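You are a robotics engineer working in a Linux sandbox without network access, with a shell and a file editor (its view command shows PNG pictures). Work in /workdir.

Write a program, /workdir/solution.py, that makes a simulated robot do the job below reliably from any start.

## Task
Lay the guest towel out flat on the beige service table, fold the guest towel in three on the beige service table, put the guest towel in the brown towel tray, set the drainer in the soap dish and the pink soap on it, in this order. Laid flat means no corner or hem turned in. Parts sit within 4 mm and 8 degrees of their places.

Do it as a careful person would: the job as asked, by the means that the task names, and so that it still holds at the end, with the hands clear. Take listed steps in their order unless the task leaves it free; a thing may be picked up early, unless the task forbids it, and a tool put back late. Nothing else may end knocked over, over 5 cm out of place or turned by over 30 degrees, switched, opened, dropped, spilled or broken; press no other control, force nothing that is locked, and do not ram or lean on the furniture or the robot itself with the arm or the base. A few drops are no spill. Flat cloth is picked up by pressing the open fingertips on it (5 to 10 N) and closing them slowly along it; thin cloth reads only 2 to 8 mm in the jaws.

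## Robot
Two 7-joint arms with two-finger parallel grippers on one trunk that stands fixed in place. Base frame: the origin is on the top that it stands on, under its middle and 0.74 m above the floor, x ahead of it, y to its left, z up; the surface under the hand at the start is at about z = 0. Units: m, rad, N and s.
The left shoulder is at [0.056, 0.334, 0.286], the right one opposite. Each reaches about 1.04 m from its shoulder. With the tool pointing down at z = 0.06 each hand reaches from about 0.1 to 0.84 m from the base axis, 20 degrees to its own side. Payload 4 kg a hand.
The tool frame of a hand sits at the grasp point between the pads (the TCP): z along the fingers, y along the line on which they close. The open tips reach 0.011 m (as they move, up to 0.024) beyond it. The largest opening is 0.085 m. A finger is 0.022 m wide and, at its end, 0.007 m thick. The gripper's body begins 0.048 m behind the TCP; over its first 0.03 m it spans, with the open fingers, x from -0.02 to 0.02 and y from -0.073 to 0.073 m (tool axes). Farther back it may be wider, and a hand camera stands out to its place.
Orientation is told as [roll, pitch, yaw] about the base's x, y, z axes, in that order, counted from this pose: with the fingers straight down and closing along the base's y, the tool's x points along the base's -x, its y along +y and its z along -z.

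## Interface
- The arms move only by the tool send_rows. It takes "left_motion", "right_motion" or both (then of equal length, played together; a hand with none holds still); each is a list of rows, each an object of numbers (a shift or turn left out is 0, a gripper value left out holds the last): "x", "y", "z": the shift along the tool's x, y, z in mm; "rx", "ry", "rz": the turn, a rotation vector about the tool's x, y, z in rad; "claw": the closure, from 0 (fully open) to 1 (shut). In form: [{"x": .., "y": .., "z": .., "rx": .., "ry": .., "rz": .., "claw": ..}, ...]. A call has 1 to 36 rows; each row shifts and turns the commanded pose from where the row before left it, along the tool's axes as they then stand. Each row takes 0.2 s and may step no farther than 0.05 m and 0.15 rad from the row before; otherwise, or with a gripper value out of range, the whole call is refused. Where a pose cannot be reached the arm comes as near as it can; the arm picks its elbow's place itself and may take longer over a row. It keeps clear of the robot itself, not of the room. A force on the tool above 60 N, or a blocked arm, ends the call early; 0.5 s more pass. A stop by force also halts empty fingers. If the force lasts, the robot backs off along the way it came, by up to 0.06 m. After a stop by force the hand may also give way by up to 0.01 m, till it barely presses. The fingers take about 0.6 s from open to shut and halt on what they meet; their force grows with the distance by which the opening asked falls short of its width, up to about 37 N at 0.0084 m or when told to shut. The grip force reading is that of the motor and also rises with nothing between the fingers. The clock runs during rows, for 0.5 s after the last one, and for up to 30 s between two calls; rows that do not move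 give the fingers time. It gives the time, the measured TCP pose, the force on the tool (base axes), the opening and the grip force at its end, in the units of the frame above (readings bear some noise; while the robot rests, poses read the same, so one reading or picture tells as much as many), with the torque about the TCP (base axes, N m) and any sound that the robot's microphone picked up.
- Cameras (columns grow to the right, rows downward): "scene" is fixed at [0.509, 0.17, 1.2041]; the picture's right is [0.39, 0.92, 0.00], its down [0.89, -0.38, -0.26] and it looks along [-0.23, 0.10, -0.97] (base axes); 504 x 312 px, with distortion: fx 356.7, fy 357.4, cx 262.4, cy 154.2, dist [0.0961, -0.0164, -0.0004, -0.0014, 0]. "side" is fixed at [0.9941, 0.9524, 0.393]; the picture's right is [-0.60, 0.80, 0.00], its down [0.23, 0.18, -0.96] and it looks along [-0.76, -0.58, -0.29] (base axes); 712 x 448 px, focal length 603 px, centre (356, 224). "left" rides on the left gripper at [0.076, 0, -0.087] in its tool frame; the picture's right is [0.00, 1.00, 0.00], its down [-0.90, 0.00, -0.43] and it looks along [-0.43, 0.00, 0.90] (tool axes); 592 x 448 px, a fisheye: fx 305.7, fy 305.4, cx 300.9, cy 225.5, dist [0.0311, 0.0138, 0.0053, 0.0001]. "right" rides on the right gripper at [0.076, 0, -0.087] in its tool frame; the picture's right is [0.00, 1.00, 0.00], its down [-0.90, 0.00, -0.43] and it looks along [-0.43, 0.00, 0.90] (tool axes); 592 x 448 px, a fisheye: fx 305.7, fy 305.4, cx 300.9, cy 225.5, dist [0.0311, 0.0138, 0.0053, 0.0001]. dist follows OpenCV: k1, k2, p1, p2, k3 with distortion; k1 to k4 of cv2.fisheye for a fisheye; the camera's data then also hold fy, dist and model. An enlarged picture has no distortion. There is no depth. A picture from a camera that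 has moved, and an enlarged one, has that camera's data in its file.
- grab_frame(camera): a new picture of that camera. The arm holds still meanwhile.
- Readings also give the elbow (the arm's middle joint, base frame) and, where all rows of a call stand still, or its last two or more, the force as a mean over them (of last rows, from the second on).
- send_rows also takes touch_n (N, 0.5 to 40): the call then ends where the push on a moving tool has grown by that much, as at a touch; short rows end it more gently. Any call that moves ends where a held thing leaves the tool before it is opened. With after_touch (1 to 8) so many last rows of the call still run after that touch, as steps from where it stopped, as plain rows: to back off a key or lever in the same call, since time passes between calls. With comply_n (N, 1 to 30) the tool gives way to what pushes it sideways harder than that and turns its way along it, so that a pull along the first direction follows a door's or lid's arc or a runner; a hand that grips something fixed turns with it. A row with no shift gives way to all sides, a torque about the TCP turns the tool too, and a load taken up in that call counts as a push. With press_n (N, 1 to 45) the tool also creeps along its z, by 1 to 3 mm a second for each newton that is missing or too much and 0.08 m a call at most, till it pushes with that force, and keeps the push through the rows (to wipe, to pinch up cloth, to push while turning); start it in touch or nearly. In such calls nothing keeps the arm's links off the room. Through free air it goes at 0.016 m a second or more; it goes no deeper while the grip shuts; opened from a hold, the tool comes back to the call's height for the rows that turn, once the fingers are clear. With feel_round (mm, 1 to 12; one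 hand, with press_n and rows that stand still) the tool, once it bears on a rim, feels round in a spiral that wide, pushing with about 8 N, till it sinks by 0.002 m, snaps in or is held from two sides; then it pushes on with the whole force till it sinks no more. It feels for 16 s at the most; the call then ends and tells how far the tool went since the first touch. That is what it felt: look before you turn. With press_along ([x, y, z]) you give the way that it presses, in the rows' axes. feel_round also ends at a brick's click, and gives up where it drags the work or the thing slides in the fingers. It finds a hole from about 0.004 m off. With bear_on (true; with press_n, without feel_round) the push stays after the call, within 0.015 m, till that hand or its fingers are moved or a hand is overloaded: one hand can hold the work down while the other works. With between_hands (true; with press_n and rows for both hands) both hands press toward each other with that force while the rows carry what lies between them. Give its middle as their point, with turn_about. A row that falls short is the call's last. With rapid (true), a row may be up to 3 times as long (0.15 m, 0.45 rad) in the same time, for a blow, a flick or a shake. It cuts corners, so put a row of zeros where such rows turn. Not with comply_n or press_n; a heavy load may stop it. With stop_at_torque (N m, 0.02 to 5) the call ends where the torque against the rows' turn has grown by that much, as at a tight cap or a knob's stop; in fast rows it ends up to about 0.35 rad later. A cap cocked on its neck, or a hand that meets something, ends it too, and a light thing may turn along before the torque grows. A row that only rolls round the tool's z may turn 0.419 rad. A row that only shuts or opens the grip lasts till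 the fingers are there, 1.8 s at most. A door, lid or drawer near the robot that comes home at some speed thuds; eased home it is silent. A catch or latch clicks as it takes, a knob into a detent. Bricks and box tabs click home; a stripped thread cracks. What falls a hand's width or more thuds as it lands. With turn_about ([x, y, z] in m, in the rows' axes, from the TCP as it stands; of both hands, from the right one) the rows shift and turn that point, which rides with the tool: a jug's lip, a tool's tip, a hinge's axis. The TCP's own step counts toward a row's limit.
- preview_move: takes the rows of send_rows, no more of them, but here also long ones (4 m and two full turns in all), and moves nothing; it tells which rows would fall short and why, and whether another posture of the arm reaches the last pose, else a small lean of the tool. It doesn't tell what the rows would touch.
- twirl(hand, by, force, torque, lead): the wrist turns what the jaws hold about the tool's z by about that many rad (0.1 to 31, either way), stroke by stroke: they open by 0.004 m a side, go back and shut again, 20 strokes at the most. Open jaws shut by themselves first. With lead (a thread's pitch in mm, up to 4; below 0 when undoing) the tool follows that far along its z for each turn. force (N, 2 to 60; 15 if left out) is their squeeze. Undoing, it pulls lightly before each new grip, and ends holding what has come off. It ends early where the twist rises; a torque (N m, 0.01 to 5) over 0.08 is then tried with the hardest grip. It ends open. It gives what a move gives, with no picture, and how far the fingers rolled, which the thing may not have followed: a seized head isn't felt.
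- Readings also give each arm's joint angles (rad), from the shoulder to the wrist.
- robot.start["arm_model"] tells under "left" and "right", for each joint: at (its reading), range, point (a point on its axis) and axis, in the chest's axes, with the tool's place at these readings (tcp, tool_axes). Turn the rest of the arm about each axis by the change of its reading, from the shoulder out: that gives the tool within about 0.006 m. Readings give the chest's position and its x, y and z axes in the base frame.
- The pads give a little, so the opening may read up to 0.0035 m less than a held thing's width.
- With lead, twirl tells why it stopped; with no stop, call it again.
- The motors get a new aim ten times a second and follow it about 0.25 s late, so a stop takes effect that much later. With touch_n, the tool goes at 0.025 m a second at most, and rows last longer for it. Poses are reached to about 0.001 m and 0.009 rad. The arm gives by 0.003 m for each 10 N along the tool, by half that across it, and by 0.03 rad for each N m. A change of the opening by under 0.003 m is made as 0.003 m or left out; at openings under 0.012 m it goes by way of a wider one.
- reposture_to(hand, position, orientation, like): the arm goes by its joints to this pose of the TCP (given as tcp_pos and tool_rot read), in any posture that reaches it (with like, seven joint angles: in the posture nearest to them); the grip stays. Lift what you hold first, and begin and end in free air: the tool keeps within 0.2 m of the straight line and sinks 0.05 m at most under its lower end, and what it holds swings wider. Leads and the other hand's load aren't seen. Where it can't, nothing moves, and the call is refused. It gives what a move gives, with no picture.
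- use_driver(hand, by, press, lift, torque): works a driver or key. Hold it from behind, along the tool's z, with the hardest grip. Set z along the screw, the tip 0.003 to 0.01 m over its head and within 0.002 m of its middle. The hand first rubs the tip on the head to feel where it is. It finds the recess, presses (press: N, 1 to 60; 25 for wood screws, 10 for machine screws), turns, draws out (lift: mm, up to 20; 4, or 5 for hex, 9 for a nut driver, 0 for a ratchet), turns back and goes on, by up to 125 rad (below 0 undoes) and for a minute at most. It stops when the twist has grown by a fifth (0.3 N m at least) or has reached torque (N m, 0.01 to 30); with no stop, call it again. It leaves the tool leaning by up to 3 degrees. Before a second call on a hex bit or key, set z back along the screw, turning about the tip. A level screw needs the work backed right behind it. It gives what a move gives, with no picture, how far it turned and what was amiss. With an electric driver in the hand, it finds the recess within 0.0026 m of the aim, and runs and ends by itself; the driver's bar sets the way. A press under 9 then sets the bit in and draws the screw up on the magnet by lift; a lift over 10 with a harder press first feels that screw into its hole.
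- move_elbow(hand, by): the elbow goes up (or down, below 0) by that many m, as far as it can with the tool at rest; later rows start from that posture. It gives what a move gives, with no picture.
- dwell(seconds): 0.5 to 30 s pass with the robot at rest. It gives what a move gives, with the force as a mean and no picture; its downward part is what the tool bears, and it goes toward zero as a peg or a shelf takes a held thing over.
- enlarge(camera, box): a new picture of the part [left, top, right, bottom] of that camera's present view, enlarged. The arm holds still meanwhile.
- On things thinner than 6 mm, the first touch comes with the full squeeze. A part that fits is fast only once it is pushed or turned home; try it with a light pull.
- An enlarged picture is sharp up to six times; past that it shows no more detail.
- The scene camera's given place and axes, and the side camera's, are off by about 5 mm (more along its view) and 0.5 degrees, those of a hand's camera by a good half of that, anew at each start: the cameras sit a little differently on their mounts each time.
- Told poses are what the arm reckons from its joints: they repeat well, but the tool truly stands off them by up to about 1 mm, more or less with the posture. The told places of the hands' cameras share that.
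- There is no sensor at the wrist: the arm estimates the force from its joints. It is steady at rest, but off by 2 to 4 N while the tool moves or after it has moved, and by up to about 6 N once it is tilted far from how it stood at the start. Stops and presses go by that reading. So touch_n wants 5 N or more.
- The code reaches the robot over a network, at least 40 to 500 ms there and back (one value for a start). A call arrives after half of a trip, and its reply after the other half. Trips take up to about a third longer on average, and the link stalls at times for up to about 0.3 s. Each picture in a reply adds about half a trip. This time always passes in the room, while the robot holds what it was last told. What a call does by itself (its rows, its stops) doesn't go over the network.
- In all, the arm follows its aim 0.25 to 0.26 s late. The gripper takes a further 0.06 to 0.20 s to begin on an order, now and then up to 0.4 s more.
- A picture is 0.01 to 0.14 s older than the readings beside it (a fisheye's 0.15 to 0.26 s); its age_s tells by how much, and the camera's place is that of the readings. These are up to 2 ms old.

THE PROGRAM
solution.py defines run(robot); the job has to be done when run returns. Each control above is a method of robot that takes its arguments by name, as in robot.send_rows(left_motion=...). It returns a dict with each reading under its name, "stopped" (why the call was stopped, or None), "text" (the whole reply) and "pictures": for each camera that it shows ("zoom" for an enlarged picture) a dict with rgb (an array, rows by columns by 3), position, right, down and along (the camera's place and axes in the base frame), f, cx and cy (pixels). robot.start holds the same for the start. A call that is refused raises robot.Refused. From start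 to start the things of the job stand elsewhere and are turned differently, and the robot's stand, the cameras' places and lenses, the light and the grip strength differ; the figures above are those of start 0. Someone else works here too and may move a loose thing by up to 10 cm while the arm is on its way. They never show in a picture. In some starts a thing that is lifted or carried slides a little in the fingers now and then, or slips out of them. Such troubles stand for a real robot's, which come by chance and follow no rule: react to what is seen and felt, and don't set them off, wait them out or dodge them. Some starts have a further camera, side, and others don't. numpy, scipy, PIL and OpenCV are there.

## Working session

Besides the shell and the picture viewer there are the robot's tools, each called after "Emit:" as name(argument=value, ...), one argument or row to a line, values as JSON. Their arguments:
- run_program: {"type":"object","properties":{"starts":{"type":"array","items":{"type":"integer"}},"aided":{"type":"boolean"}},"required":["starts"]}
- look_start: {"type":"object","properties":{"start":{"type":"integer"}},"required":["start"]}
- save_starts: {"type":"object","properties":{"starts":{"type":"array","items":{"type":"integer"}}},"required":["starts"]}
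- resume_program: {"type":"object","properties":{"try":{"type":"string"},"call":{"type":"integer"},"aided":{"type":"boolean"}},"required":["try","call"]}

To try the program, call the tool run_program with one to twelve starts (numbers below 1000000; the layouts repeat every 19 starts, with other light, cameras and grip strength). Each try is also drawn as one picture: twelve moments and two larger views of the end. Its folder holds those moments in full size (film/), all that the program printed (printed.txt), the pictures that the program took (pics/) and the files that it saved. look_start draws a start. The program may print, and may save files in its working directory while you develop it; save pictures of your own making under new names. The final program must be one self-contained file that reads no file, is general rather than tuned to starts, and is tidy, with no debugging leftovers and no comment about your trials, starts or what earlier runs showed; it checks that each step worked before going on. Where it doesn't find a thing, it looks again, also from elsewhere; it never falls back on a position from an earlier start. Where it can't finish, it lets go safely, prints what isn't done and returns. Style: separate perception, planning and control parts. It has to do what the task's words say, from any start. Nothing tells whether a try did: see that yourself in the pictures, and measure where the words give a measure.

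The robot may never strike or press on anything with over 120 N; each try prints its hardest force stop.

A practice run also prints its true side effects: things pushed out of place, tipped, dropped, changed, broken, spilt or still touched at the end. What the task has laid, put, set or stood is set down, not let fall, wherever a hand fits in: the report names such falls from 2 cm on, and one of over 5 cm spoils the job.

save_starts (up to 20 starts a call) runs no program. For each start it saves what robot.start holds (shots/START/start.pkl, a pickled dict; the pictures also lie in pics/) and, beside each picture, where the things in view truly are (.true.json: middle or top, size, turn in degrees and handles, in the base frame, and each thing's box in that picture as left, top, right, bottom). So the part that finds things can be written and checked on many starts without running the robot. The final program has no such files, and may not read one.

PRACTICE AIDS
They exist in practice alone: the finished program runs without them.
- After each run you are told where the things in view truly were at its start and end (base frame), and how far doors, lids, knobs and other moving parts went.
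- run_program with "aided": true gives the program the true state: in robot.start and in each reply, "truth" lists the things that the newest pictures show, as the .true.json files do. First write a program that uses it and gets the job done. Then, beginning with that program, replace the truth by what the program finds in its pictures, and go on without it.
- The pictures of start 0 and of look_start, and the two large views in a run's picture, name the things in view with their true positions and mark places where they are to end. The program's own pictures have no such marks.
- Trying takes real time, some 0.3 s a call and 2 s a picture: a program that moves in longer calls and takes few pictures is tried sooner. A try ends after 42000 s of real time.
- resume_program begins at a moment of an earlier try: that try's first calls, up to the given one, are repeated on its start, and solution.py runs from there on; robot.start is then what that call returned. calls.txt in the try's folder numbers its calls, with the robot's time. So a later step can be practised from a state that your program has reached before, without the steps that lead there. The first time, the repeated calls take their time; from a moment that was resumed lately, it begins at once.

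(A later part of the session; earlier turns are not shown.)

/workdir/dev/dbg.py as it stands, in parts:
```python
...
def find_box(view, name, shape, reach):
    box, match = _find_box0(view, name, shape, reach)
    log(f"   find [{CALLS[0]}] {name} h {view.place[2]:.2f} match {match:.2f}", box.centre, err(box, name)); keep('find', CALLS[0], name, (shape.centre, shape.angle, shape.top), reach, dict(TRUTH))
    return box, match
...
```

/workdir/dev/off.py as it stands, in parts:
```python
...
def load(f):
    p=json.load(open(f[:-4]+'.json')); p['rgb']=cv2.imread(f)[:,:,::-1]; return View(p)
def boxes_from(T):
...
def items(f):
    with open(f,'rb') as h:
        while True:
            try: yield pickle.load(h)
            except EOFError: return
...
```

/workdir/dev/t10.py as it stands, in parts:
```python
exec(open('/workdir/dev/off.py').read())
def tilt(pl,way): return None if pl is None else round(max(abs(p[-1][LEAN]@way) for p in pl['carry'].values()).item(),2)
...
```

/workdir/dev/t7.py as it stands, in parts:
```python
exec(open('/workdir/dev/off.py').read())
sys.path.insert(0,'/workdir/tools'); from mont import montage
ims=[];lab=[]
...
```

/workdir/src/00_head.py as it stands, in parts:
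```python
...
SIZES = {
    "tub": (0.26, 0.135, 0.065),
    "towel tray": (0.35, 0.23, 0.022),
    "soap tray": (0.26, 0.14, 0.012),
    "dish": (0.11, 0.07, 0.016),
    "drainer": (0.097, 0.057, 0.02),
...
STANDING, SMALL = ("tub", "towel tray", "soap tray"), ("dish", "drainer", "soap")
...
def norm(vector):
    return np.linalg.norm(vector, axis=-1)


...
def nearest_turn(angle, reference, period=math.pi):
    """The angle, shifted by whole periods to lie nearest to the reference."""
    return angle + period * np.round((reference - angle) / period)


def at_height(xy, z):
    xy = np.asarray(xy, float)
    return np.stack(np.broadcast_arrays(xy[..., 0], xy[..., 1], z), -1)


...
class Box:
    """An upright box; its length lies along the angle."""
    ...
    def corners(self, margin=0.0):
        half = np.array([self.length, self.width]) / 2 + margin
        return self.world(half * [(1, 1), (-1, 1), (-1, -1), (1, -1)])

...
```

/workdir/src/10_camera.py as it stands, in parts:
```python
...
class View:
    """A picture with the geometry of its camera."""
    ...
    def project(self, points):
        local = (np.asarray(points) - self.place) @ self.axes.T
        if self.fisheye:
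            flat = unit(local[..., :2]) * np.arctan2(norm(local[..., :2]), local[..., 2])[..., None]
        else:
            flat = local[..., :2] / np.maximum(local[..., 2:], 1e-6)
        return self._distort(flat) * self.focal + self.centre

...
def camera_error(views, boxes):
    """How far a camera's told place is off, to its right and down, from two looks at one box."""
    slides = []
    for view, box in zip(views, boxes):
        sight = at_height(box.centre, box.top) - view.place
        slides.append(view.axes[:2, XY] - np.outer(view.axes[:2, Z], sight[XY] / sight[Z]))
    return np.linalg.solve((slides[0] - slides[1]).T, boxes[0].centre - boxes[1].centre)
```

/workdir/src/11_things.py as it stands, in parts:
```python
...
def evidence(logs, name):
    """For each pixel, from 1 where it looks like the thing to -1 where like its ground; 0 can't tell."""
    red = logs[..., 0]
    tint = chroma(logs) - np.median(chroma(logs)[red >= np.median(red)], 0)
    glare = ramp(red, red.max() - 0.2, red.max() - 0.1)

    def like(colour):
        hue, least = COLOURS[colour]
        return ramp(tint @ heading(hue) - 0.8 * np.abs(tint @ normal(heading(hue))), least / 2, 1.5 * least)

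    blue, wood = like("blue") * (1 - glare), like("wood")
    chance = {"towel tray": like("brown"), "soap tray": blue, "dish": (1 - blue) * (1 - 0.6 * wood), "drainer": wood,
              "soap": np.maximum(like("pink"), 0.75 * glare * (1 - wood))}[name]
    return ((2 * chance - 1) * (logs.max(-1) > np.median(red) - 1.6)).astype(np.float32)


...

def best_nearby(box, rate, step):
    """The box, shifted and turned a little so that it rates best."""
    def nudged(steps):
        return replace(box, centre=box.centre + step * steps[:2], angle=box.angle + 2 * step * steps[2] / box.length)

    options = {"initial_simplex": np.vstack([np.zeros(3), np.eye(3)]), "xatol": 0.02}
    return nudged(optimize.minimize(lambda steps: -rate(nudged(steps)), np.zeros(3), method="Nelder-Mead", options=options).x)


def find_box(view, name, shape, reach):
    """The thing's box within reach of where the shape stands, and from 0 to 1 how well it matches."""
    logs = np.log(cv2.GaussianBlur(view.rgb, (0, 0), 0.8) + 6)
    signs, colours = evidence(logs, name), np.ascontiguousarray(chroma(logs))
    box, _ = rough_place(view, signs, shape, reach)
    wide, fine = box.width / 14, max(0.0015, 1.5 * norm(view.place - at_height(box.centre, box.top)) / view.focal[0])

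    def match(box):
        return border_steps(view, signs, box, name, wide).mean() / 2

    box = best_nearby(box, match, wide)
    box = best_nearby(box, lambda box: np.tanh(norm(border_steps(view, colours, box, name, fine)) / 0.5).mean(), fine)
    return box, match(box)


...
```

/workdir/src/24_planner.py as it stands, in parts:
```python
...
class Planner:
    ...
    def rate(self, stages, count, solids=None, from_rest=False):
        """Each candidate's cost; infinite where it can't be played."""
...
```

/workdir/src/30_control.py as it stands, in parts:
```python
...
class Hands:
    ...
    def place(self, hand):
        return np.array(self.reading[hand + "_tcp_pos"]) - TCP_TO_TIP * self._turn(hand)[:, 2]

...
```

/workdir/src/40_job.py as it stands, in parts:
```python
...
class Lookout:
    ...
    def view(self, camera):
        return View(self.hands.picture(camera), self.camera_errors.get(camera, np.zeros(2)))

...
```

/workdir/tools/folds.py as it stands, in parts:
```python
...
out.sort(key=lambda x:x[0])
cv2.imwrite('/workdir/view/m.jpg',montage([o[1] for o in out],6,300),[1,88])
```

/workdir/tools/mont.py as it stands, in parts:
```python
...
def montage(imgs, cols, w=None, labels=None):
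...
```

```bash
cd /workdir/runs; grep -h STATE 017_*/log.txt; cat 017_start30/log.txt; echo ------; grep -v find 017_start35/log.txt; echo -----; cat 017_start37/log.txt
```

```text
  STATE {'drainer': (array([0., 0.]), 0.0, 0.029), 'soap': (array([0., 0.]), 0.0, 0.051)} wall 345 cpu 6
  STATE {'drainer': (array([-1., -1.]), 0.0, 0.029), 'soap': (array([0., 0.]), 0.0, 0.051)} wall 317 cpu 6
  STATE {'drainer': (array([ 1., -1.]), 0.0, 0.029), 'soap': (array([-2., -1.]), 0.0, 0.051)} wall 560 cpu 8
  STATE {'drainer': (array([0., 0.]), 0.0, 0.029), 'soap': (array([ 0., -1.]), 0.0, 0.051)} wall 338 cpu 6
  STATE {'drainer': (array([ 1., -1.]), -1.0, 0.029), 'soap': (array([ -1., 174.]), 1.0, 0.026)} wall 261 cpu 5
  STATE {'drainer': (array([-1., -1.]), -1.0, 0.029), 'soap': (array([1., 0.]), 1.0, 0.051)} wall 482 cpu 8
  STATE {'drainer': (array([-1., -1.]), 0.0, 0.029), 'soap': (array([-1., -2.]), 0.0, 0.051)} wall 308 cpu 6
  STATE {'drainer': (array([0., 1.]), 0.0, 0.029), 'soap': (array([ 0., -1.]), 0.0, 0.051)} wall 370 cpu 6
  STATE {'drainer': (array([ 0., -1.]), 0.0, 0.029), 'soap': (array([0., 1.]), 0.0, 0.051)} wall 342 cpu 6
  STATE {'drainer': (array([0., 1.]), 0.0, 0.029), 'soap': (array([ 1., -1.]), -1.0, 0.051)} wall 325 cpu 6
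LOCATE [5] tub [0.355 0.194] err mm [4.863 3.52 ] deg 0.1 top 0.0
   find [6] towel tray h 1.43 match 0.65 [ 0.489 -0.442] err mm [ 7.168 -2.566] deg 0.3 top 0.0
   find [8] towel tray h 0.44 match 0.97 [ 0.488 -0.445] err mm [ 6.006 -5.876] deg 0.5 top 0.0
LOCATE [8] towel tray [ 0.488 -0.445] err mm [ 6.006 -5.876] deg 0.5 top 0.0
   find [9] soap tray h 1.43 match 0.77 [0.583 0.2  ] err mm [3.138 0.428] deg 0.2 top 0.0
   find [11] soap tray h 0.37 match 0.78 [0.58  0.195] err mm [ 0.115 -4.657] deg -0.3 top 0.0
LOCATE [11] soap tray [0.58  0.195] err mm [ 0.115 -4.657] deg -0.3 top 0.0
   find [13] soap tray h 0.37 match 0.69 [0.58  0.204] err mm [0.052 4.212] deg -0.4 top 0.0
LOCATE [13] soap tray [0.58  0.204] err mm [0.052 4.212] deg -0.4 top 0.0
   find [15] dish h 0.37 match 0.83 [0.58  0.119] err mm [-0.189 -0.83 ] deg -0.2 top 0.0
   find [17] dish h 0.21 match 0.78 [0.579 0.12 ] err mm [-1.227 -0.109] deg -0.2 top 0.0
   find [19] dish h 0.21 match 0.77 [0.58  0.118] err mm [ 0.134 -1.85 ] deg -0.1 top 0.0
   find [21] dish h 0.21 match 0.82 [0.583 0.122] err mm [2.946 1.711] deg 0.2 top 0.0
   find [23] dish h 0.21 match 0.76 [0.581 0.119] err mm [ 1.389 -0.875] deg -0.4 top 0.0
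INSPECT [23] t=54.6 dish err mm [ 1.389 -0.875] deg -0.4 top 0.0 {'left': array([-0.001,  0.002])}
   find [25] drainer h 0.37 match 0.73 [0.582 0.213] err mm [ 1.837 -0.622] deg -0.2 top 0.0
   find [27] drainer h 0.21 match 0.77 [0.581 0.214] err mm [0.504 0.049] deg -0.5 top 0.0
INSPECT [27] t=60.8 drainer err mm [0.504 0.049] deg -0.5 top 0.0 {'left': array([-0.001,  0.002])}
   find [29] soap h 0.37 match 0.61 [0.582 0.288] err mm [ 1.599 -5.998] deg -0.8 top 20.0
   find [31] soap h 0.21 match 0.87 [0.581 0.294] err mm [ 0.96  -0.346] deg -0.0 top 0.0
INSPECT [31] t=66.7 soap err mm [ 0.96  -0.346] deg -0.0 top 0.0 {'left': array([-0.001,  0.002])}
   find [33] drainer h 0.21 match 0.79 [0.58  0.214] err mm [ 0.364 -0.066] deg -0.7 top 0.0
INSPECT [33] t=69.6 drainer err mm [ 0.364 -0.066] deg -0.7 top 0.0 {'left': array([-0.001,  0.002])}
   find [35] dish h 0.21 match 0.75 [0.581 0.119] err mm [ 1.108 -0.664] deg -0.0 top 0.0
INSPECT [35] t=72.1 dish err mm [ 1.108 -0.664] deg -0.0 top 0.0 {'left': array([-0.001,  0.002])}
  > transfer drainer {} [35]
     grip plan [ 0.58   0.214  0.011  3.13  -0.     0.     0.073] put [ 0.581  0.119  0.016  3.141 -0.     0.     0.057]
   find [38] drainer h 0.15 match 0.66 [0.588 0.214] err mm [7.793 0.08 ] deg -0.6 top 0.0
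     gripped 0.0574 27.2 [0.558 0.015 0.9  ]
     lower [43] left 0.0009 stopped in row 5 (left hand): the force on the tool changed by as much as was asked; the commanded pose now lies on the row's line, as far along as the tool got [1.5, -2.0, 0.3]
     release [43] {'left': (0.0574, 26.7)}
   find [47] drainer h 0.22 match 0.68 [0.585 0.119] err mm [ 3.865 -0.286] deg 0.7 top 0.0
INSPECT [47] t=91.1 drainer err mm [ 3.865 -0.286] deg 0.7 top 0.0 {'left': array([-0.001,  0.002])}
   find [49] soap h 0.21 match 0.88 [0.581 0.294] err mm [1.313 0.178] deg -0.1 top 0.0
INSPECT [49] t=94.6 soap err mm [1.313 0.178] deg -0.1 top 0.0 {'left': array([-0.001,  0.002])}
  > transfer soap {} [49]
     grip plan [ 0.581  0.294  0.012  3.14  -0.     0.     0.058] put [ 0.585  0.119  0.037  3.155 -0.     0.     0.042]
   find [52] soap h 0.16 match 0.73 [0.584 0.294] err mm [3.511 0.492] deg -0.3 top 0.0
     gripped 0.0422 26.5 [ 0.387 -0.178 -0.651]
     lower [57] left -0.0009 stopped in row 5 (left hand): the force on the tool changed by as much as was asked; the commanded pose now lies on the row's line, as far along as the tool got [0.8, -1.3, 2.1]
     release [57] {'left': (0.0422, 27.0)}
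   find [61] drainer h 0.22 match 0.54 [0.581 0.117] err mm [-0.068 -1.744] deg 0.7 top 0.0
INSPECT [61] t=112.6 drainer err mm [-0.068 -1.744] deg 0.7 top 0.0 {'left': array([-0.001,  0.002])}
   find [63] soap h 0.24 match 0.84 [0.584 0.118] err mm [ 0.991 -0.628] deg -0.6 top 0.0
INSPECT [63] t=114.5 soap err mm [ 0.991 -0.628] deg -0.6 top 0.0 {'left': array([-0.001,  0.002])}
  > transfer soap {} [63]
     grip plan [ 0.584  0.118  0.034  3.148 -0.    -0.     0.058] put [ 0.581  0.117  0.034  3.154  0.    -0.     0.042]
   find [66] soap h 0.18 match 0.61 [0.586 0.121] err mm [2.651 1.928] deg -1.3 top 0.0
     gripped 0.0422 26.6 [-0.341 -0.224 -0.4  ]
     lower [71] left -0.0003 stopped in row 5 (left hand): the force on the tool changed by as much as was asked; the commanded pose now lies on the row's line, as far along as the tool got [1.7, 1.2, 2.6]
     release [71] {'left': (0.0422, 26.8)}
   find [75] drainer h 0.22 match 0.48 [0.585 0.117] err mm [ 4.006 -1.574] deg 0.2 top 0.0
INSPECT [75] t=132.3 drainer err mm [ 4.006 -1.574] deg 0.2 top 0.0 {'left': array([-0.001,  0.002])}
   find [77] soap h 0.24 match 0.79 [0.582 0.115] err mm [ 1.856 -1.853] deg 0.4 top 0.0
INSPECT [77] t=134.2 soap err mm [ 1.856 -1.853] deg 0.4 top 0.0 {'left': array([-0.001,  0.002])}
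  > transfer soap {} [77]
     grip plan [ 0.582  0.115  0.034  3.165 -0.    -0.     0.058] put [ 0.585  0.117  0.034  3.145 -0.     0.     0.042]
   find [80] soap h 0.18 match 0.69 [0.586 0.115] err mm [ 5.78  -1.584] deg -1.5 top 0.0
     gripped 0.0422 27.0 [0.045 0.404 0.1  ]
     lower [85] left 0.0001 stopped in row 5 (left hand): the force on the tool changed by as much as was asked; the commanded pose now lies on the row's line, as far along as the tool got [1.1, -1.4, 1.5]
     release [85] {'left': (0.0422, 26.6)}
   find [89] drainer h 0.22 match 0.58 [0.581 0.118] err mm [-0.388 -1.348] deg 0.7 top 0.0
INSPECT [89] t=152.1 drainer err mm [-0.388 -1.348] deg 0.7 top 0.0 {'left': array([-0.001,  0.002])}
   find [91] soap h 0.24 match 0.81 [0.586 0.115] err mm [ 1.572 -1.705] deg 1.3 top 0.0
INSPECT [91] t=154.0 soap err mm [ 1.572 -1.705] deg 1.3 top 0.0 {'left': array([-0.001,  0.002])}
  > transfer soap {} [91]
     grip plan [ 0.586  0.115  0.034  3.165 -0.    -0.     0.058] put [ 0.581  0.118  0.034  3.154 -0.     0.     0.042]
   find [94] soap h 0.18 match 0.69 [0.587 0.115] err mm [ 2.605 -1.719] deg -0.2 top 0.0
     gripped 0.0422 26.7 [-0.271  0.176 -0.4  ]
     lower [99] left -0.0004 stopped in row 5 (left hand): the force on the tool changed by as much as was asked; the commanded pose now lies on the row's line, as far along as the tool got [1.1, -1.4, 3.1]
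     release [99] {'left': (0.0422, 26.5)}
   find [103] drainer h 0.22 match 0.54 [0.58  0.117] err mm [-0.585 -1.759] deg 1.5 top 0.0
INSPECT [103] t=172.1 drainer err mm [-0.585 -1.759] deg 1.5 top 0.0 {'left': array([-0.001,  0.002])}
   find [105] soap h 0.24 match 0.80 [0.581 0.117] err mm [ 1.961 -1.005] deg -0.0 top 0.0
INSPECT [105] t=174.0 soap err mm [ 1.961 -1.005] deg -0.0 top 0.0 {'left': array([-0.001,  0.002])}
LETGO [105] NoneType: None {'left': 0.0851, 'right': 0.0851}
  STATE {'drainer': (array([ 1., -1.]), 0.0, 0.029), 'soap': (array([-2., -1.]), 0.0, 0.051)} wall 560 cpu 8
------
LOCATE [5] tub [0.292 0.196] err mm [-1.505 -0.671] deg -0.4 top 0.0
LOCATE [8] towel tray [ 0.507 -0.51 ] err mm [5.728 1.872] deg 0.0 top 0.0
LOCATE [11] soap tray [0.581 0.2  ] err mm [1.259 0.012] deg -0.0 top 0.0
LOCATE [13] soap tray [0.581 0.2  ] err mm [1.228 0.197] deg 0.1 top 0.0
INSPECT [23] t=50.7 dish err mm [-0.047 -0.54 ] deg 0.3 top 0.0 {'left': array([-0.001, -0.001])}
INSPECT [27] t=57.1 drainer err mm [ 0.37  -0.249] deg 0.3 top 0.0 {'left': array([-0.001, -0.001])}
INSPECT [31] t=63.3 soap err mm [ 0.024 -0.292] deg -0.1 top 0.0 {'left': array([-0.001, -0.001])}
INSPECT [33] t=66.0 drainer err mm [ 0.216 -0.589] deg 0.1 top 0.0 {'left': array([-0.001, -0.001])}
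INSPECT [35] t=68.0 dish err mm [-0.16  -0.627] deg 0.3 top 0.0 {'left': array([-0.001, -0.001])}
  > transfer drainer {} [35]
     grip plan [ 0.58   0.213  0.011  3.143 -0.    -0.     0.073] put [ 0.58   0.119  0.016  3.147  0.    -0.     0.057]
     gripped 0.0572 28.8 [ 0.507 -0.439  0.   ]
     !! [42] miss 0.001 stopped in row 8 (left hand): the held thing left the tool; the commanded pose is now the measured one {'left': (array([ 0.58 ,  0.119,  0.027,  3.147,  0.   , -0.   ,  0.   ]), 0.0, [0.5, -2.0, 1.5])} t: 80.9 | left_tcp_pos: [0.5803, 0.119, 0.0523] | left_tool_rot: [-0.002, 0.0, -3.133] | left_wrist_force: [0.5, -2.0, 1.5] | left_wrist_torque: [0.36, 0.15, -0.15] | lef
LETGO [42] <run_path>.Slip: the load slipped out of the fingers {'left': 0.0, 'right': 0.0852}
     release [42] {'left': (0.0, 20.9)}
  STATE {'drainer': (array([ 1., -1.]), -1.0, 0.029), 'soap': (array([ -1., 174.]), 1.0, 0.026)} wall 261 cpu 5
INSPECT [51] t=94.5 drainer err mm [0.256 0.001] deg 0.7 top 0.0 {'left': array([-0.001, -0.001])}
  > transfer drainer {'exactly': False} [51]
     grip plan [ 0.581  0.12   0.017  3.136 -0.     0.     0.073] put [ 0.58   0.214  0.012  3.147 -0.     0.     0.057]
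     gripped 0.0568 28.8 [0.567 0.495 0.071]
     lower [59] left 0.0001 stopped in row 4 (left hand): the force on the tool changed by as much as was asked; the commanded pose now lies on the row's line, as far along as the tool got [-0.5, -0.6, 1.2]
     release [59] {'left': (0.0568, 28.7)}
INSPECT [63] t=111.7 drainer err mm [ 0.139 -0.465] deg 0.5 top 0.0 {'left': array([-0.001, -0.001])}
INSPECT [65] t=113.8 dish err mm [-0.159 -0.871] deg -0.0 top 0.0 {'left': array([-0.001, -0.001])}
  > transfer drainer {} [65]
     grip plan [ 0.579  0.214  0.011  3.151 -0.    -0.     0.073] put [ 0.58   0.12   0.016  3.141 -0.     0.     0.057]
     gripped 0.0572 28.5 [-0.161  0.115  0.2  ]
     lower [73] left 0.0000 stopped in row 5 (left hand): the force on the tool changed by as much as was asked; the commanded pose now lies on the row's line, as far along as the tool got [-1.0, -0.7, 1.6]
     release [73] {'left': (0.0572, 29.1)}
INSPECT [77] t=130.9 drainer err mm [ 0.514 -0.198] deg 0.4 top 0.0 {'left': array([-0.001, -0.001])}
INSPECT [79] t=133.5 soap err mm [ 0.76  -0.208] deg 0.0 top 0.0 {'left': array([-0.001, -0.001])}
  > transfer soap {} [79]
     grip plan [ 0.581  0.294  0.012  3.142 -0.    -0.     0.058] put [ 0.58   0.12   0.037  3.132 -0.     0.     0.042]
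     gripped 0.042 28.1 [-0.012 -0.215 -0.251]
     lower [87] left 0.0042 stopped in row 4 (left hand): the force on the tool changed by as much as was asked; the commanded pose now lies on the row's line, as far along as the tool got [0.2, 0.3, 0.9]
     release [87] {'left': (0.042, 28.5)}
INSPECT [91] t=150.7 drainer err mm [ 0.523 -0.644] deg 0.3 top 0.0 {'left': array([-0.001, -0.001])}
INSPECT [93] t=152.4 soap err mm [-0.465 -0.242] deg -0.5 top 0.0 {'left': array([-0.001, -0.001])}
LETGO [93] NoneType: None {'left': 0.0852, 'right': 0.0852}
  STATE {'drainer': (array([-1., -1.]), -1.0, 0.029), 'soap': (array([1., 0.]), 1.0, 0.051)} wall 482 cpu 8
-----
LOCATE [5] tub [0.256 0.201] err mm [ 1.932 -3.677] deg 0.5 top 0.0
   find [6] towel tray h 1.12 match 0.96 [ 0.492 -0.494] err mm [-3.071  4.921] deg -0.3 top 0.0
   find [8] towel tray h 0.44 match 0.94 [ 0.495 -0.498] err mm [0.268 1.234] deg 0.2 top 0.0
LOCATE [8] towel tray [ 0.495 -0.498] err mm [0.268 1.234] deg 0.2 top 0.0
   find [9] soap tray h 1.12 match 0.75 [0.583 0.207] err mm [3.106 7.193] deg -0.6 top 0.0
   find [11] soap tray h 0.37 match 0.74 [0.581 0.201] err mm [0.65  0.702] deg 0.5 top 0.0
LOCATE [11] soap tray [0.581 0.201] err mm [0.65  0.702] deg 0.5 top 0.0
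   find [13] soap tray h 0.30 match 0.64 [0.582 0.2  ] err mm [ 1.626 -0.418] deg 0.2 top 0.0
LOCATE [13] soap tray [0.582 0.2  ] err mm [ 1.626 -0.418] deg 0.2 top 0.0
   find [15] dish h 0.37 match 0.81 [0.584 0.118] err mm [ 4.204 -1.996] deg 0.7 top 0.0
   find [17] dish h 0.21 match 0.92 [0.581 0.122] err mm [0.571 1.572] deg 0.8 top 0.0
   find [19] dish h 0.21 match 0.81 [0.576 0.12 ] err mm [-4.229 -0.056] deg -0.1 top 0.0
   find [21] dish h 0.21 match 0.99 [0.582 0.119] err mm [ 1.759 -0.721] deg 0.4 top 0.0
   find [23] dish h 0.21 match 0.87 [0.579 0.119] err mm [-0.853 -1.435] deg 0.7 top 0.0
INSPECT [23] t=46.1 dish err mm [-0.853 -1.435] deg 0.7 top 0.0 {'left': array([-0.003,  0.001])}
   find [25] drainer h 0.37 match 0.85 [0.581 0.212] err mm [ 1.106 -1.955] deg 0.2 top 0.0
   find [27] drainer h 0.21 match 0.91 [0.582 0.212] err mm [ 1.88  -2.048] deg 0.7 top 0.0
INSPECT [27] t=50.2 drainer err mm [ 1.88  -2.048] deg 0.7 top 0.0 {'left': array([-0.003,  0.001])}
   find [29] soap h 0.37 match 0.73 [0.58 0.29] err mm [-0.101 -4.465] deg 0.1 top 20.0
   find [31] soap h 0.21 match 0.99 [0.581 0.293] err mm [ 1.48  -1.459] deg 0.3 top 0.0
INSPECT [31] t=53.9 soap err mm [ 1.48  -1.459] deg 0.3 top 0.0 {'left': array([-0.003,  0.001])}
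   find [33] drainer h 0.21 match 0.91 [0.581 0.212] err mm [ 1.321 -2.181] deg 0.9 top 0.0
INSPECT [33] t=55.4 drainer err mm [ 1.321 -2.181] deg 0.9 top 0.0 {'left': array([-0.003,  0.001])}
   find [35] dish h 0.21 match 0.87 [0.58  0.118] err mm [-0.125 -2.073] deg 0.4 top 0.0
INSPECT [35] t=57.0 dish err mm [-0.125 -2.073] deg 0.4 top 0.0 {'left': array([-0.003,  0.001])}
  > transfer drainer {} [35]
     grip plan [ 0.581  0.212  0.011  3.157 -0.    -0.     0.073] put [ 0.58   0.118  0.016  3.149 -0.     0.     0.057]
   find [38] drainer h 0.16 match 0.92 [0.579 0.212] err mm [-0.522 -1.772] deg 0.1 top 0.0
     gripped 0.057 38.8 [ 0.03 -0.22  0.2 ]
     lower [43] left 0.0000 stopped in row 4 (left hand): the force on the tool changed by as much as was asked; the commanded pose now lies on the row's line, as far along as the tool got [-0.6, 0.1, 1.4]
     release [43] {'left': (0.057, 38.1)}
   find [47] drainer h 0.22 match 0.85 [0.58  0.117] err mm [ 0.701 -1.278] deg -0.3 top 0.0
INSPECT [47] t=71.3 drainer err mm [ 0.701 -1.278] deg -0.3 top 0.0 {'left': array([-0.003,  0.001])}
   find [49] soap h 0.22 match 1.00 [0.581 0.293] err mm [ 0.929 -1.072] deg 0.3 top 0.0
INSPECT [49] t=73.4 soap err mm [ 0.929 -1.072] deg 0.3 top 0.0 {'left': array([-0.003,  0.001])}
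  > transfer soap {} [49]
     grip plan [ 0.581  0.293  0.012  3.146 -0.    -0.     0.058] put [ 0.58   0.117  0.037  3.137 -0.     0.     0.042]
   find [52] soap h 0.16 match 0.96 [0.58  0.293] err mm [ 0.491 -1.476] deg 0.0 top 0.0
     gripped 0.0419 39.2 [-0.129 -0.479  0.249]
     lower [57] left 0.0043 stopped in row 4 (left hand): the force on the tool changed by as much as was asked; the commanded pose now lies on the row's line, as far along as the tool got [-0.5, -0.4, 0.0]
     release [57] {'left': (0.0419, 38.4)}
   find [61] drainer h 0.22 match 0.58 [0.58  0.117] err mm [ 0.603 -1.182] deg 0.4 top 0.0
INSPECT [61] t=87.9 drainer err mm [ 0.603 -1.182] deg 0.4 top 0.0 {'left': array([-0.003,  0.001])}
   find [63] soap h 0.24 match 0.80 [0.58  0.115] err mm [ 1.604 -0.953] deg 0.2 top 0.0
INSPECT [63] t=89.1 soap err mm [ 1.604 -0.953] deg 0.2 top 0.0 {'left': array([-0.003,  0.001])}
LETGO [63] NoneType: None {'left': 0.0851, 'right': 0.0851}
  STATE {'drainer': (array([-1., -1.]), 0.0, 0.029), 'soap': (array([-1., -2.]), 0.0, 0.051)} wall 308 cpu 6
```

```bash
cd /workdir && cat >> dev/off.py <<'EOF'
def finds(run,starts=None):
    """(start, call, name, shape, reach, true boxes, file) for each find_box"""
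    for d in sorted(glob.glob(f'/workdir/runs/{run:03d}_*')):
        s=int(d.split('start')[-1])
        if starts and s not in starts: continue
        calls=[l.split() for l in open(d+'/calls.txt') if l[0].isdigit()]
        grabs=[int(c[0]) for c in calls if c[3]=='grab_frame']
        F=[f for f in sorted(glob.glob(d+'/pics/*.png')) if not f.split('/')[-1].startswith('000') and 'zoom' not in f]
        for it in items(d+'/data.pkl'):
            if it[0]=='find':
                n=it[2]; yield s,it[1],n,Box(it[3][0],it[3][1],*SIZES[n][:2],it[3][2]),it[4],boxes_from(it[5].values()),F[grabs.index(it[1])]
EOF
cat > dev/t17.py <<'EOF'
exec(open('/workdir/dev/off.py').read())
sys.path.insert(0,'/workdir/tools'); from mont import montage
ims=[]
for s,c,n,shape,reach,T,f in finds(17,[30,37]):
    if c not in (35,47,61,63,75,77): continue
    v=load(f); b,m=find_box(v,n,shape,reach); px=v.project(at_height(T[n].centre,T[n].top)).astype(int)
    x0,y0=max(px[0]-85,0),max(px[1]-110,0); im=cv2.resize(cv2.imread(f)[y0:y0+220,x0:x0+170],None,fx=3,fy=3,interpolation=cv2.INTER_CUBIC)
    for box,col in ((b,(0,0,255)),(T[n],(0,255,0))):
        for p in (v.project(at_height(box.corners(),box.top))-[x0,y0]+0.5)*3: cv2.circle(im,tuple(map(int,p)),2,col,-1)
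    cv2.putText(im,f'{s} {c} {n} {(b.centre-T[n].centre)*1e3}',(4,16),0,0.6,(0,0,0),2); ims.append(im)
cv2.imwrite('/workdir/view/m.jpg',montage(ims,5,380))
EOF
python3 dev/t17.py; for s in 0 5 8 9 19 33 35; do echo $s; grep -E "find \[(17|19|21|23|35|47|61|63)\]" runs/017_start$s/log.txt | sed 's/match//; s/top.*//' ; done
```

```text
0
   find [17] dish h 0.21  0.92 [0.431 0.471] err mm [0.718 1.036] deg 0.2 
   find [19] dish h 0.21  0.82 [0.428 0.471] err mm [-1.527  0.836] deg 0.2 
   find [21] dish h 0.21  0.99 [0.431 0.469] err mm [ 0.798 -1.478] deg 0.3 
   find [23] dish h 0.21  0.92 [0.429 0.47 ] err mm [-0.602  0.171] deg 0.2 
   find [35] dish h 0.21  0.92 [0.43  0.471] err mm [-0.391  0.736] deg 0.3 
   find [47] drainer h 0.22  0.85 [0.43 0.47] err mm [-0.452  0.163] deg 0.0 
   find [61] drainer h 0.22  0.60 [0.43 0.47] err mm [0.006 0.231] deg 0.2 
   find [63] soap h 0.24  0.92 [0.43 0.47] err mm [-0.322 -0.046] deg -0.1 
5
   find [17] dish h 0.21  0.79 [0.635 0.099] err mm [-0.569 -0.187] deg -0.0 
   find [19] dish h 0.21  0.64 [0.636 0.099] err mm [ 0.376 -0.394] deg -0.5 
   find [21] dish h 0.21  0.96 [0.635 0.1  ] err mm [-0.795  0.591] deg -0.3 
   find [23] dish h 0.21  0.91 [0.636 0.099] err mm [ 0.143 -0.201] deg 0.1 
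   find [35] dish h 0.21  0.90 [0.636 0.099] err mm [-0.378  0.328] deg 0.2 
   find [47] drainer h 0.22  0.76 [0.636 0.099] err mm [-0.287 -1.042] deg -0.3 
   find [61] drainer h 0.22  0.59 [0.636 0.099] err mm [-0.18  -1.195] deg 0.0 
   find [63] soap h 0.24  0.78 [0.636 0.099] err mm [0.264 0.047] deg -0.2 
8
   find [17] dish h 0.21  0.90 [0.531 0.068] err mm [ 0.859 -1.919] deg 0.2 
   find [19] dish h 0.21  0.85 [0.532 0.071] err mm [1.828 0.593] deg 0.2 
   find [21] dish h 0.21  0.91 [0.528 0.07 ] err mm [-2.487 -0.267] deg 0.2 
   find [23] dish h 0.21  0.91 [0.53 0.07] err mm [-0.487 -0.44 ] deg 0.3 
   find [35] dish h 0.21  0.94 [0.53  0.069] err mm [-0.262 -0.994] deg 0.4 
   find [47] drainer h 0.22  0.80 [0.53 0.07] err mm [0.366 0.6  ] deg 0.2 
   find [61] drainer h 0.22  0.59 [0.53  0.069] err mm [-0.01   0.314] deg 0.4 
   find [63] soap h 0.24  0.75 [0.53 0.07] err mm [0.381 0.236] deg 0.6 
9
   find [17] dish h 0.21  0.90 [0.638 0.1  ] err mm [2.078 1.244] deg 0.2 
   find [19] dish h 0.21  0.76 [0.634 0.102] err mm [-2.28   2.905] deg -0.2 
   find [21] dish h 0.21  0.95 [0.638 0.097] err mm [ 1.77  -2.126] deg -0.2 
   find [23] dish h 0.21  0.92 [0.635 0.099] err mm [-0.81   0.351] deg 0.0 
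   find [35] dish h 0.21  0.92 [0.635 0.1  ] err mm [-0.544  1.335] deg -0.1 
   find [47] drainer h 0.22  0.82 [0.635 0.1  ] err mm [-0.883 -0.128] deg -0.4 
   find [61] drainer h 0.22  0.58 [0.635 0.099] err mm [-1.248 -0.928] deg -0.2 
   find [63] soap h 0.24  0.93 [0.636 0.1  ] err mm [-1.21   0.807] deg -0.0 
19
   find [17] dish h 0.21  0.87 [0.425 0.469] err mm [-4.814 -0.803] deg 0.2 
   find [19] dish h 0.21  0.72 [0.432 0.465] err mm [ 2.406 -4.944] deg -0.5 
   find [21] dish h 0.21  0.96 [0.428 0.473] err mm [-1.5    2.893] deg -0.3 
   find [23] dish h 0.21  0.84 [0.427 0.469] err mm [-2.698 -0.763] deg -0.0 
   find [35] dish h 0.21  0.86 [0.429 0.468] err mm [-0.9   -1.993] deg -0.1 
   find [47] drainer h 0.22  0.70 [0.428 0.468] err mm [-0.72  -0.675] deg -0.1 
   find [61] drainer h 0.22  0.53 [0.427 0.468] err mm [-1.861 -1.32 ] deg 0.0 
   find [63] soap h 0.24  0.71 [0.429 0.468] err mm [ 0.221 -0.633] deg 0.1 
33
   find [17] dish h 0.21  0.93 [0.582 0.119] err mm [ 1.817 -0.837] deg 0.3 
   find [19] dish h 0.21  0.90 [0.58  0.122] err mm [0.43  2.065] deg 0.5 
   find [21] dish h 0.21  0.99 [0.579 0.118] err mm [-1.261 -2.147] deg 0.0 
   find [23] dish h 0.21  0.91 [0.579 0.119] err mm [-1.201 -0.58 ] deg 0.3 
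   find [35] dish h 0.21  0.93 [0.579 0.12 ] err mm [-0.826 -0.39 ] deg 0.3 
   find [47] drainer h 0.22  0.83 [0.58  0.119] err mm [-0.332 -0.982] deg 0.1 
   find [61] drainer h 0.22  0.61 [0.58  0.119] err mm [-0.001 -1.162] deg 0.2 
   find [63] soap h 0.24  0.76 [0.579 0.119] err mm [-0.554 -0.102] deg 0.2 
35
   find [17] dish h 0.21  0.87 [0.581 0.121] err mm [0.783 0.554] deg 0.6 
   find [19] dish h 0.21  0.83 [0.579 0.121] err mm [-0.562  1.052] deg 0.1 
   find [21] dish h 0.21  0.96 [0.581 0.119] err mm [ 0.94  -1.386] deg 0.0 
   find [23] dish h 0.21  0.88 [0.58  0.119] err mm [-0.047 -0.54 ] deg 0.3 
   find [35] dish h 0.21  0.89 [0.58  0.119] err mm [-0.16  -0.627] deg 0.3 
   find [63] drainer h 0.21  0.88 [0.579 0.214] err mm [ 0.139 -0.465] deg 0.5 
```

View /workdir/view/m.jpg

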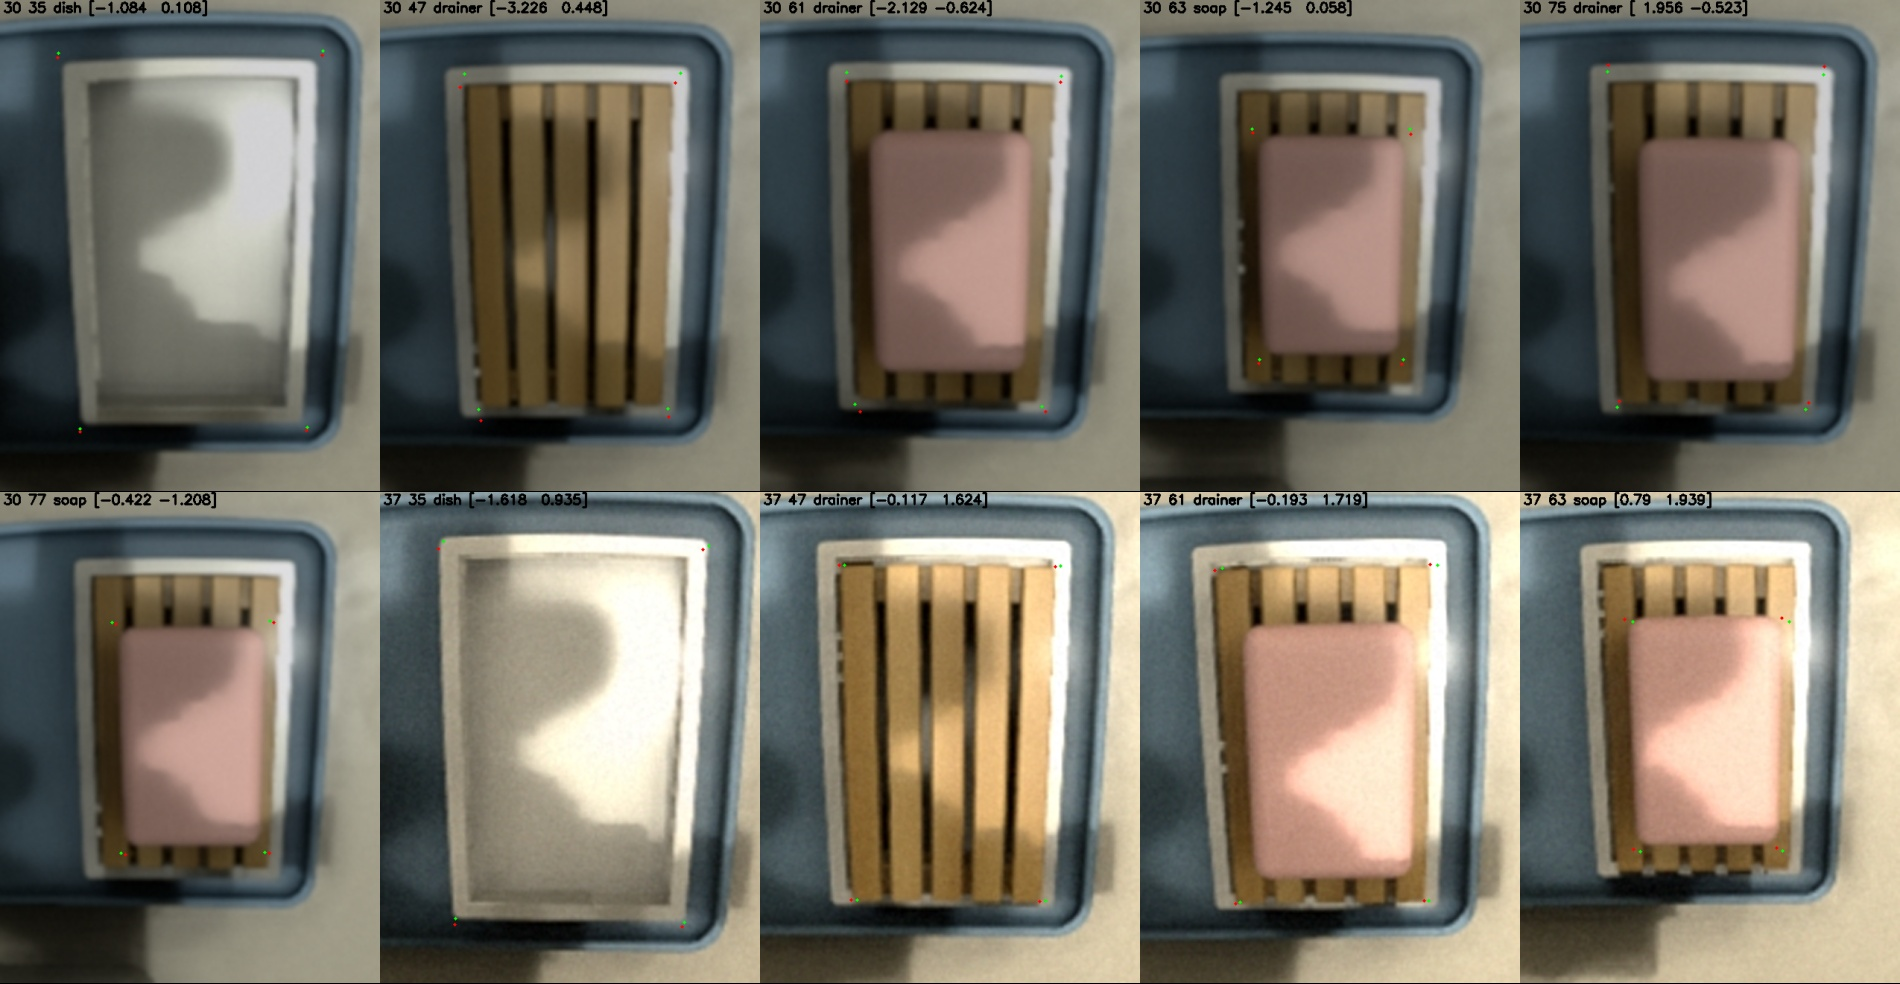

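```bash
cd /workdir && python3 - <<'EOF'
import re
p='src/11_things.py'; s=open(p).read()
old=s[s.index('def best_nearby'):s.index('def find_box')]
new='''def best_nearby(box, rate, step):
    """The box, shifted, turned and scaled a little so that it rates best.

    The scale takes up the error of the camera's told place along its view.
    """
    def nudged(steps):
        turn, growth = 2 * step * steps[2:] / box.length
        scale = 1 + 0.06 * math.tanh(growth / 0.06)
        return Box(box.centre + step * steps[:2], box.angle + turn, scale * box.length, scale * box.width, box.top)

    options = {"initial_simplex": np.vstack([np.zeros(4), np.eye(4)]), "xatol": 0.02}
    return nudged(optimize.minimize(lambda steps: -rate(nudged(steps)), np.zeros(4), method="Nelder-Mead", options=options).x)


'''
open('/tmp/old_best.py','w').write(old)
open(p,'w').write(s.replace(old,new))
EOF
cat > dev/t18.py <<'EOF'
exec(open('/workdir/dev/off.py').read())
import collections
if len(sys.argv)>2: exec(open(sys.argv[2]).read())
E=collections.defaultdict(list); F=collections.defaultdict(list)
for run in eval(sys.argv[1]):
  for it in finds(run): F[run,it[0]].append(it)
for key,L in F.items():
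    close=[i for i in L if i[2] in SMALL and load(i[6]).place[2]<0.26 and i[4]>0.021]
    cal=[i for i in close if abs(i[4]-0.03)<1e-6][:2]
    V=[load(i[6]) for i in cal]; e=camera_error(V,[find_box(v,i[2],i[3],i[4])[0] for v,i in zip(V,cal)])
    out=[]
    for s,c,n,shape,reach,T,f in close:
        if c<=cal[1][1]: continue
        p=json.load(open(f[:-4]+'.json')); p['rgb']=cv2.imread(f)[:,:,::-1]; v=View(p,e)
        b,m=find_box(v,n,shape,reach); d=(b.centre-T[n].centre)*1e3; k=n+(' in' if n!='dish' and norm(T[n].centre-T['dish'].centre)<0.02 else '')
        if k=='drainer in' and norm(T['soap'].centre-T['dish'].centre)<0.02: k='drainer under'
        E[k].append((norm(d),abs(math.degrees(nearest_turn(b.angle-T[n].angle,0))),m)); out.append(f'{k[:2]}{k[-2:]} {d[0]:.1f},{d[1]:.1f} s{b.length/SIZES[n][0]:.2f}')
    print(key,' | '.join(out[:9]))
for k,v in E.items(): v=np.array(v); print(k,len(v),'mean',v.mean(0),'max',v.max(0),'min match',v[:,2].min())
EOF
python3 dev/t18.py [17] /tmp/old_best.py | tail -6; python3 dev/t18.py [17]
```

```text
dish 19 mean [1.169 0.244 0.883] max [2.804 0.718 0.936] min match 0.7490287441049962
drainer 19 mean [0.833 0.353 0.849] max [2.78  0.883 0.915] min match 0.7380714355162741
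soap 18 mean [0.764 0.165 0.916] max [2.079 0.421 0.998] min match 0.816976307643197
drainer in 11 mean [1.462 0.369 0.805] max [4.761 0.741 0.903] min match 0.6815149750644313
drainer under 12 mean [1.518 0.412 0.566] max [4.304 1.544 0.609] min match 0.47703114248506545
soap in 12 mean [1.203 0.357 0.821] max [2.623 1.318 0.933] min match 0.7140632217192394
(17, 0) dish -0.7,0.1 s1.01 | drer 0.0,0.4 s1.00 | soap -0.5,0.5 s1.01 | drer -0.0,0.2 s1.00 | dish -0.3,0.7 s1.01 | drin -0.6,0.2 s1.00 | soap -0.3,0.5 s1.01 | drer -0.1,0.3 s1.00 | soin -0.4,-0.0 s1.02
(17, 19) dish -2.7,-0.9 s1.01 | drer 0.1,0.3 s0.98 | soap 0.0,-0.5 s1.00 | drer 0.2,-0.6 s0.98 | dish -1.0,-1.9 s1.00 | drin 0.0,-0.6 s0.97 | soap -0.2,-0.5 s1.00 | drer -0.9,-1.2 s0.97 | soin 0.2,-0.4 s0.98
(17, 30) dish 0.9,-0.4 s0.98 | drer 1.4,0.0 s0.96 | soap 0.9,-0.2 s0.97 | drer 1.3,-0.1 s0.96 | dish 1.1,-0.2 s0.98 | drin 1.0,0.4 s0.95 | soap 1.2,0.3 s0.97 | drer 1.4,-0.3 s0.95 | soin 1.1,-0.3 s0.97
(17, 33) dish -1.1,-0.8 s1.03 | drer -0.5,-0.3 s1.01 | soap -0.1,-0.4 s1.02 | drer -0.1,-0.5 s1.01 | dish -0.7,-0.6 s1.02 | drin -0.3,-0.9 s1.00 | soap -0.0,-0.5 s1.02 | drer 0.2,-1.1 s0.99 | soin -0.6,-0.1 s1.01
(17, 35) dish 0.0,-0.8 s1.01 | drer 0.4,-0.2 s0.99 | soap 0.1,-0.2 s1.01 | drer 0.3,-0.6 s0.99 | dish 0.0,-0.9 s1.02 | drin -0.6,-4.7 s1.00 | drin 0.4,0.1 s0.98 | drer 0.3,-0.5 s0.99 | dish -0.2,-1.0 s1.01
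(17, 37) dish 0.3,-0.8 s1.03 | drer 1.3,-0.9 s1.02 | soap 0.9,-0.3 s1.03 | drer 0.9,-1.1 s1.01 | dish 0.7,-1.4 s1.03 | drin 0.1,-0.2 s1.00 | soap 0.4,0.0 s1.02 | drer 0.2,-0.1 s1.00 | soin 1.4,0.1 s1.01
(17, 5) dish -0.4,-0.0 s1.02 | drer -0.5,-0.8 s1.00 | soap 0.5,0.3 s1.02 | drer -0.6,-0.6 s1.00 | dish -0.3,0.0 s1.02 | drin -0.1,-0.9 s1.00 | soap -0.1,-0.4 s1.02 | drer 0.0,-1.1 s0.99 | soin 0.4,0.3 s0.99
(17, 8) dish -0.4,-0.4 s1.00 | drer -0.2,-0.1 s0.98 | soap 0.2,-0.0 s1.00 | drer 0.1,0.4 s0.98 | dish -0.1,-0.9 s0.99 | drin 0.6,0.7 s0.99 | soap -0.3,0.1 s1.00 | drer 0.3,0.3 s0.99 | soin 0.2,0.4 s0.99
(17, 9) dish -0.9,0.1 s1.01 | drer -0.8,0.5 s0.99 | soap -0.2,0.1 s1.00 | drer -1.0,0.6 s0.99 | dish -0.5,0.9 s1.02 | drin -0.7,-0.3 s0.99 | soap -1.5,-0.1 s1.00 | drer -1.1,-1.0 s0.99 | soin -1.1,0.8 s0.99
dish 19 mean [1.061 0.219 0.878] max [2.892 0.659 0.943] min match 0.8133336147557101
drainer 19 mean [0.767 0.375 0.876] max [1.59  0.867 0.927] min match 0.7867665925158569
soap 18 mean [0.606 0.163 0.907] max [1.492 0.368 0.965] min match 0.8222141152647502
drainer in 11 mean [1.085 0.349 0.836] max [4.709 0.817 0.907] min match 0.7613000096706938
drainer under 12 mean [1.029 0.237 0.581] max [1.55  0.559 0.644] min match 0.48421955091180585
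soap in 12 mean [0.919 0.318 0.858] max [1.464 0.567 0.95 ] min match 0.7279482772723912
```

```bash
cd /workdir && python3 - <<'EOF'
p='src/11_things.py'; s=open(p).read()
s=s.replace('''    blue, wood = like("blue") * (1 - glare), like("wood")
    chance = {"towel tray": like("brown"), "soap tray": blue, "dish": (1 - blue) * (1 - 0.6 * wood), "drainer": wood,
              "soap": np.maximum(like("pink"), 0.75 * glare * (1 - wood))}[name]
''','''    blue, wood, pink = like("blue") * (1 - glare), like("wood"), like("pink")
    chance = {"towel tray": like("brown"), "soap tray": blue, "dish": (1 - blue) * (1 - 0.6 * wood),
              "drainer": np.maximum(wood, 0.5 * pink), "soap": np.maximum(pink, 0.75 * glare * (1 - wood))}[name]
''')
open(p,'w').write(s)
EOF
python3 dev/t18.py [17] | tail -6; grep -h -A3 "pinch" runs/015_*/log.txt | grep -E "pinch|tighten|lifted|SETBACK" | cut -c1-170 | head -70
```

```text
dish 19 mean [1.061 0.219 0.878] max [2.892 0.659 0.943] min match 0.8133336147557101
drainer 19 mean [0.767 0.372 0.876] max [1.59  0.867 0.927] min match 0.786768367302777
soap 18 mean [0.606 0.163 0.907] max [1.492 0.368 0.965] min match 0.8222141152647502
drainer in 11 mean [1.085 0.339 0.836] max [4.709 0.817 0.907] min match 0.7601154306844182
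drainer under 12 mean [1.038 0.243 0.666] max [1.514 0.552 0.735] min match 0.5556621950298302
soap in 12 mean [0.919 0.318 0.858] max [1.464 0.567 0.95 ] min match 0.7279482772723912
```

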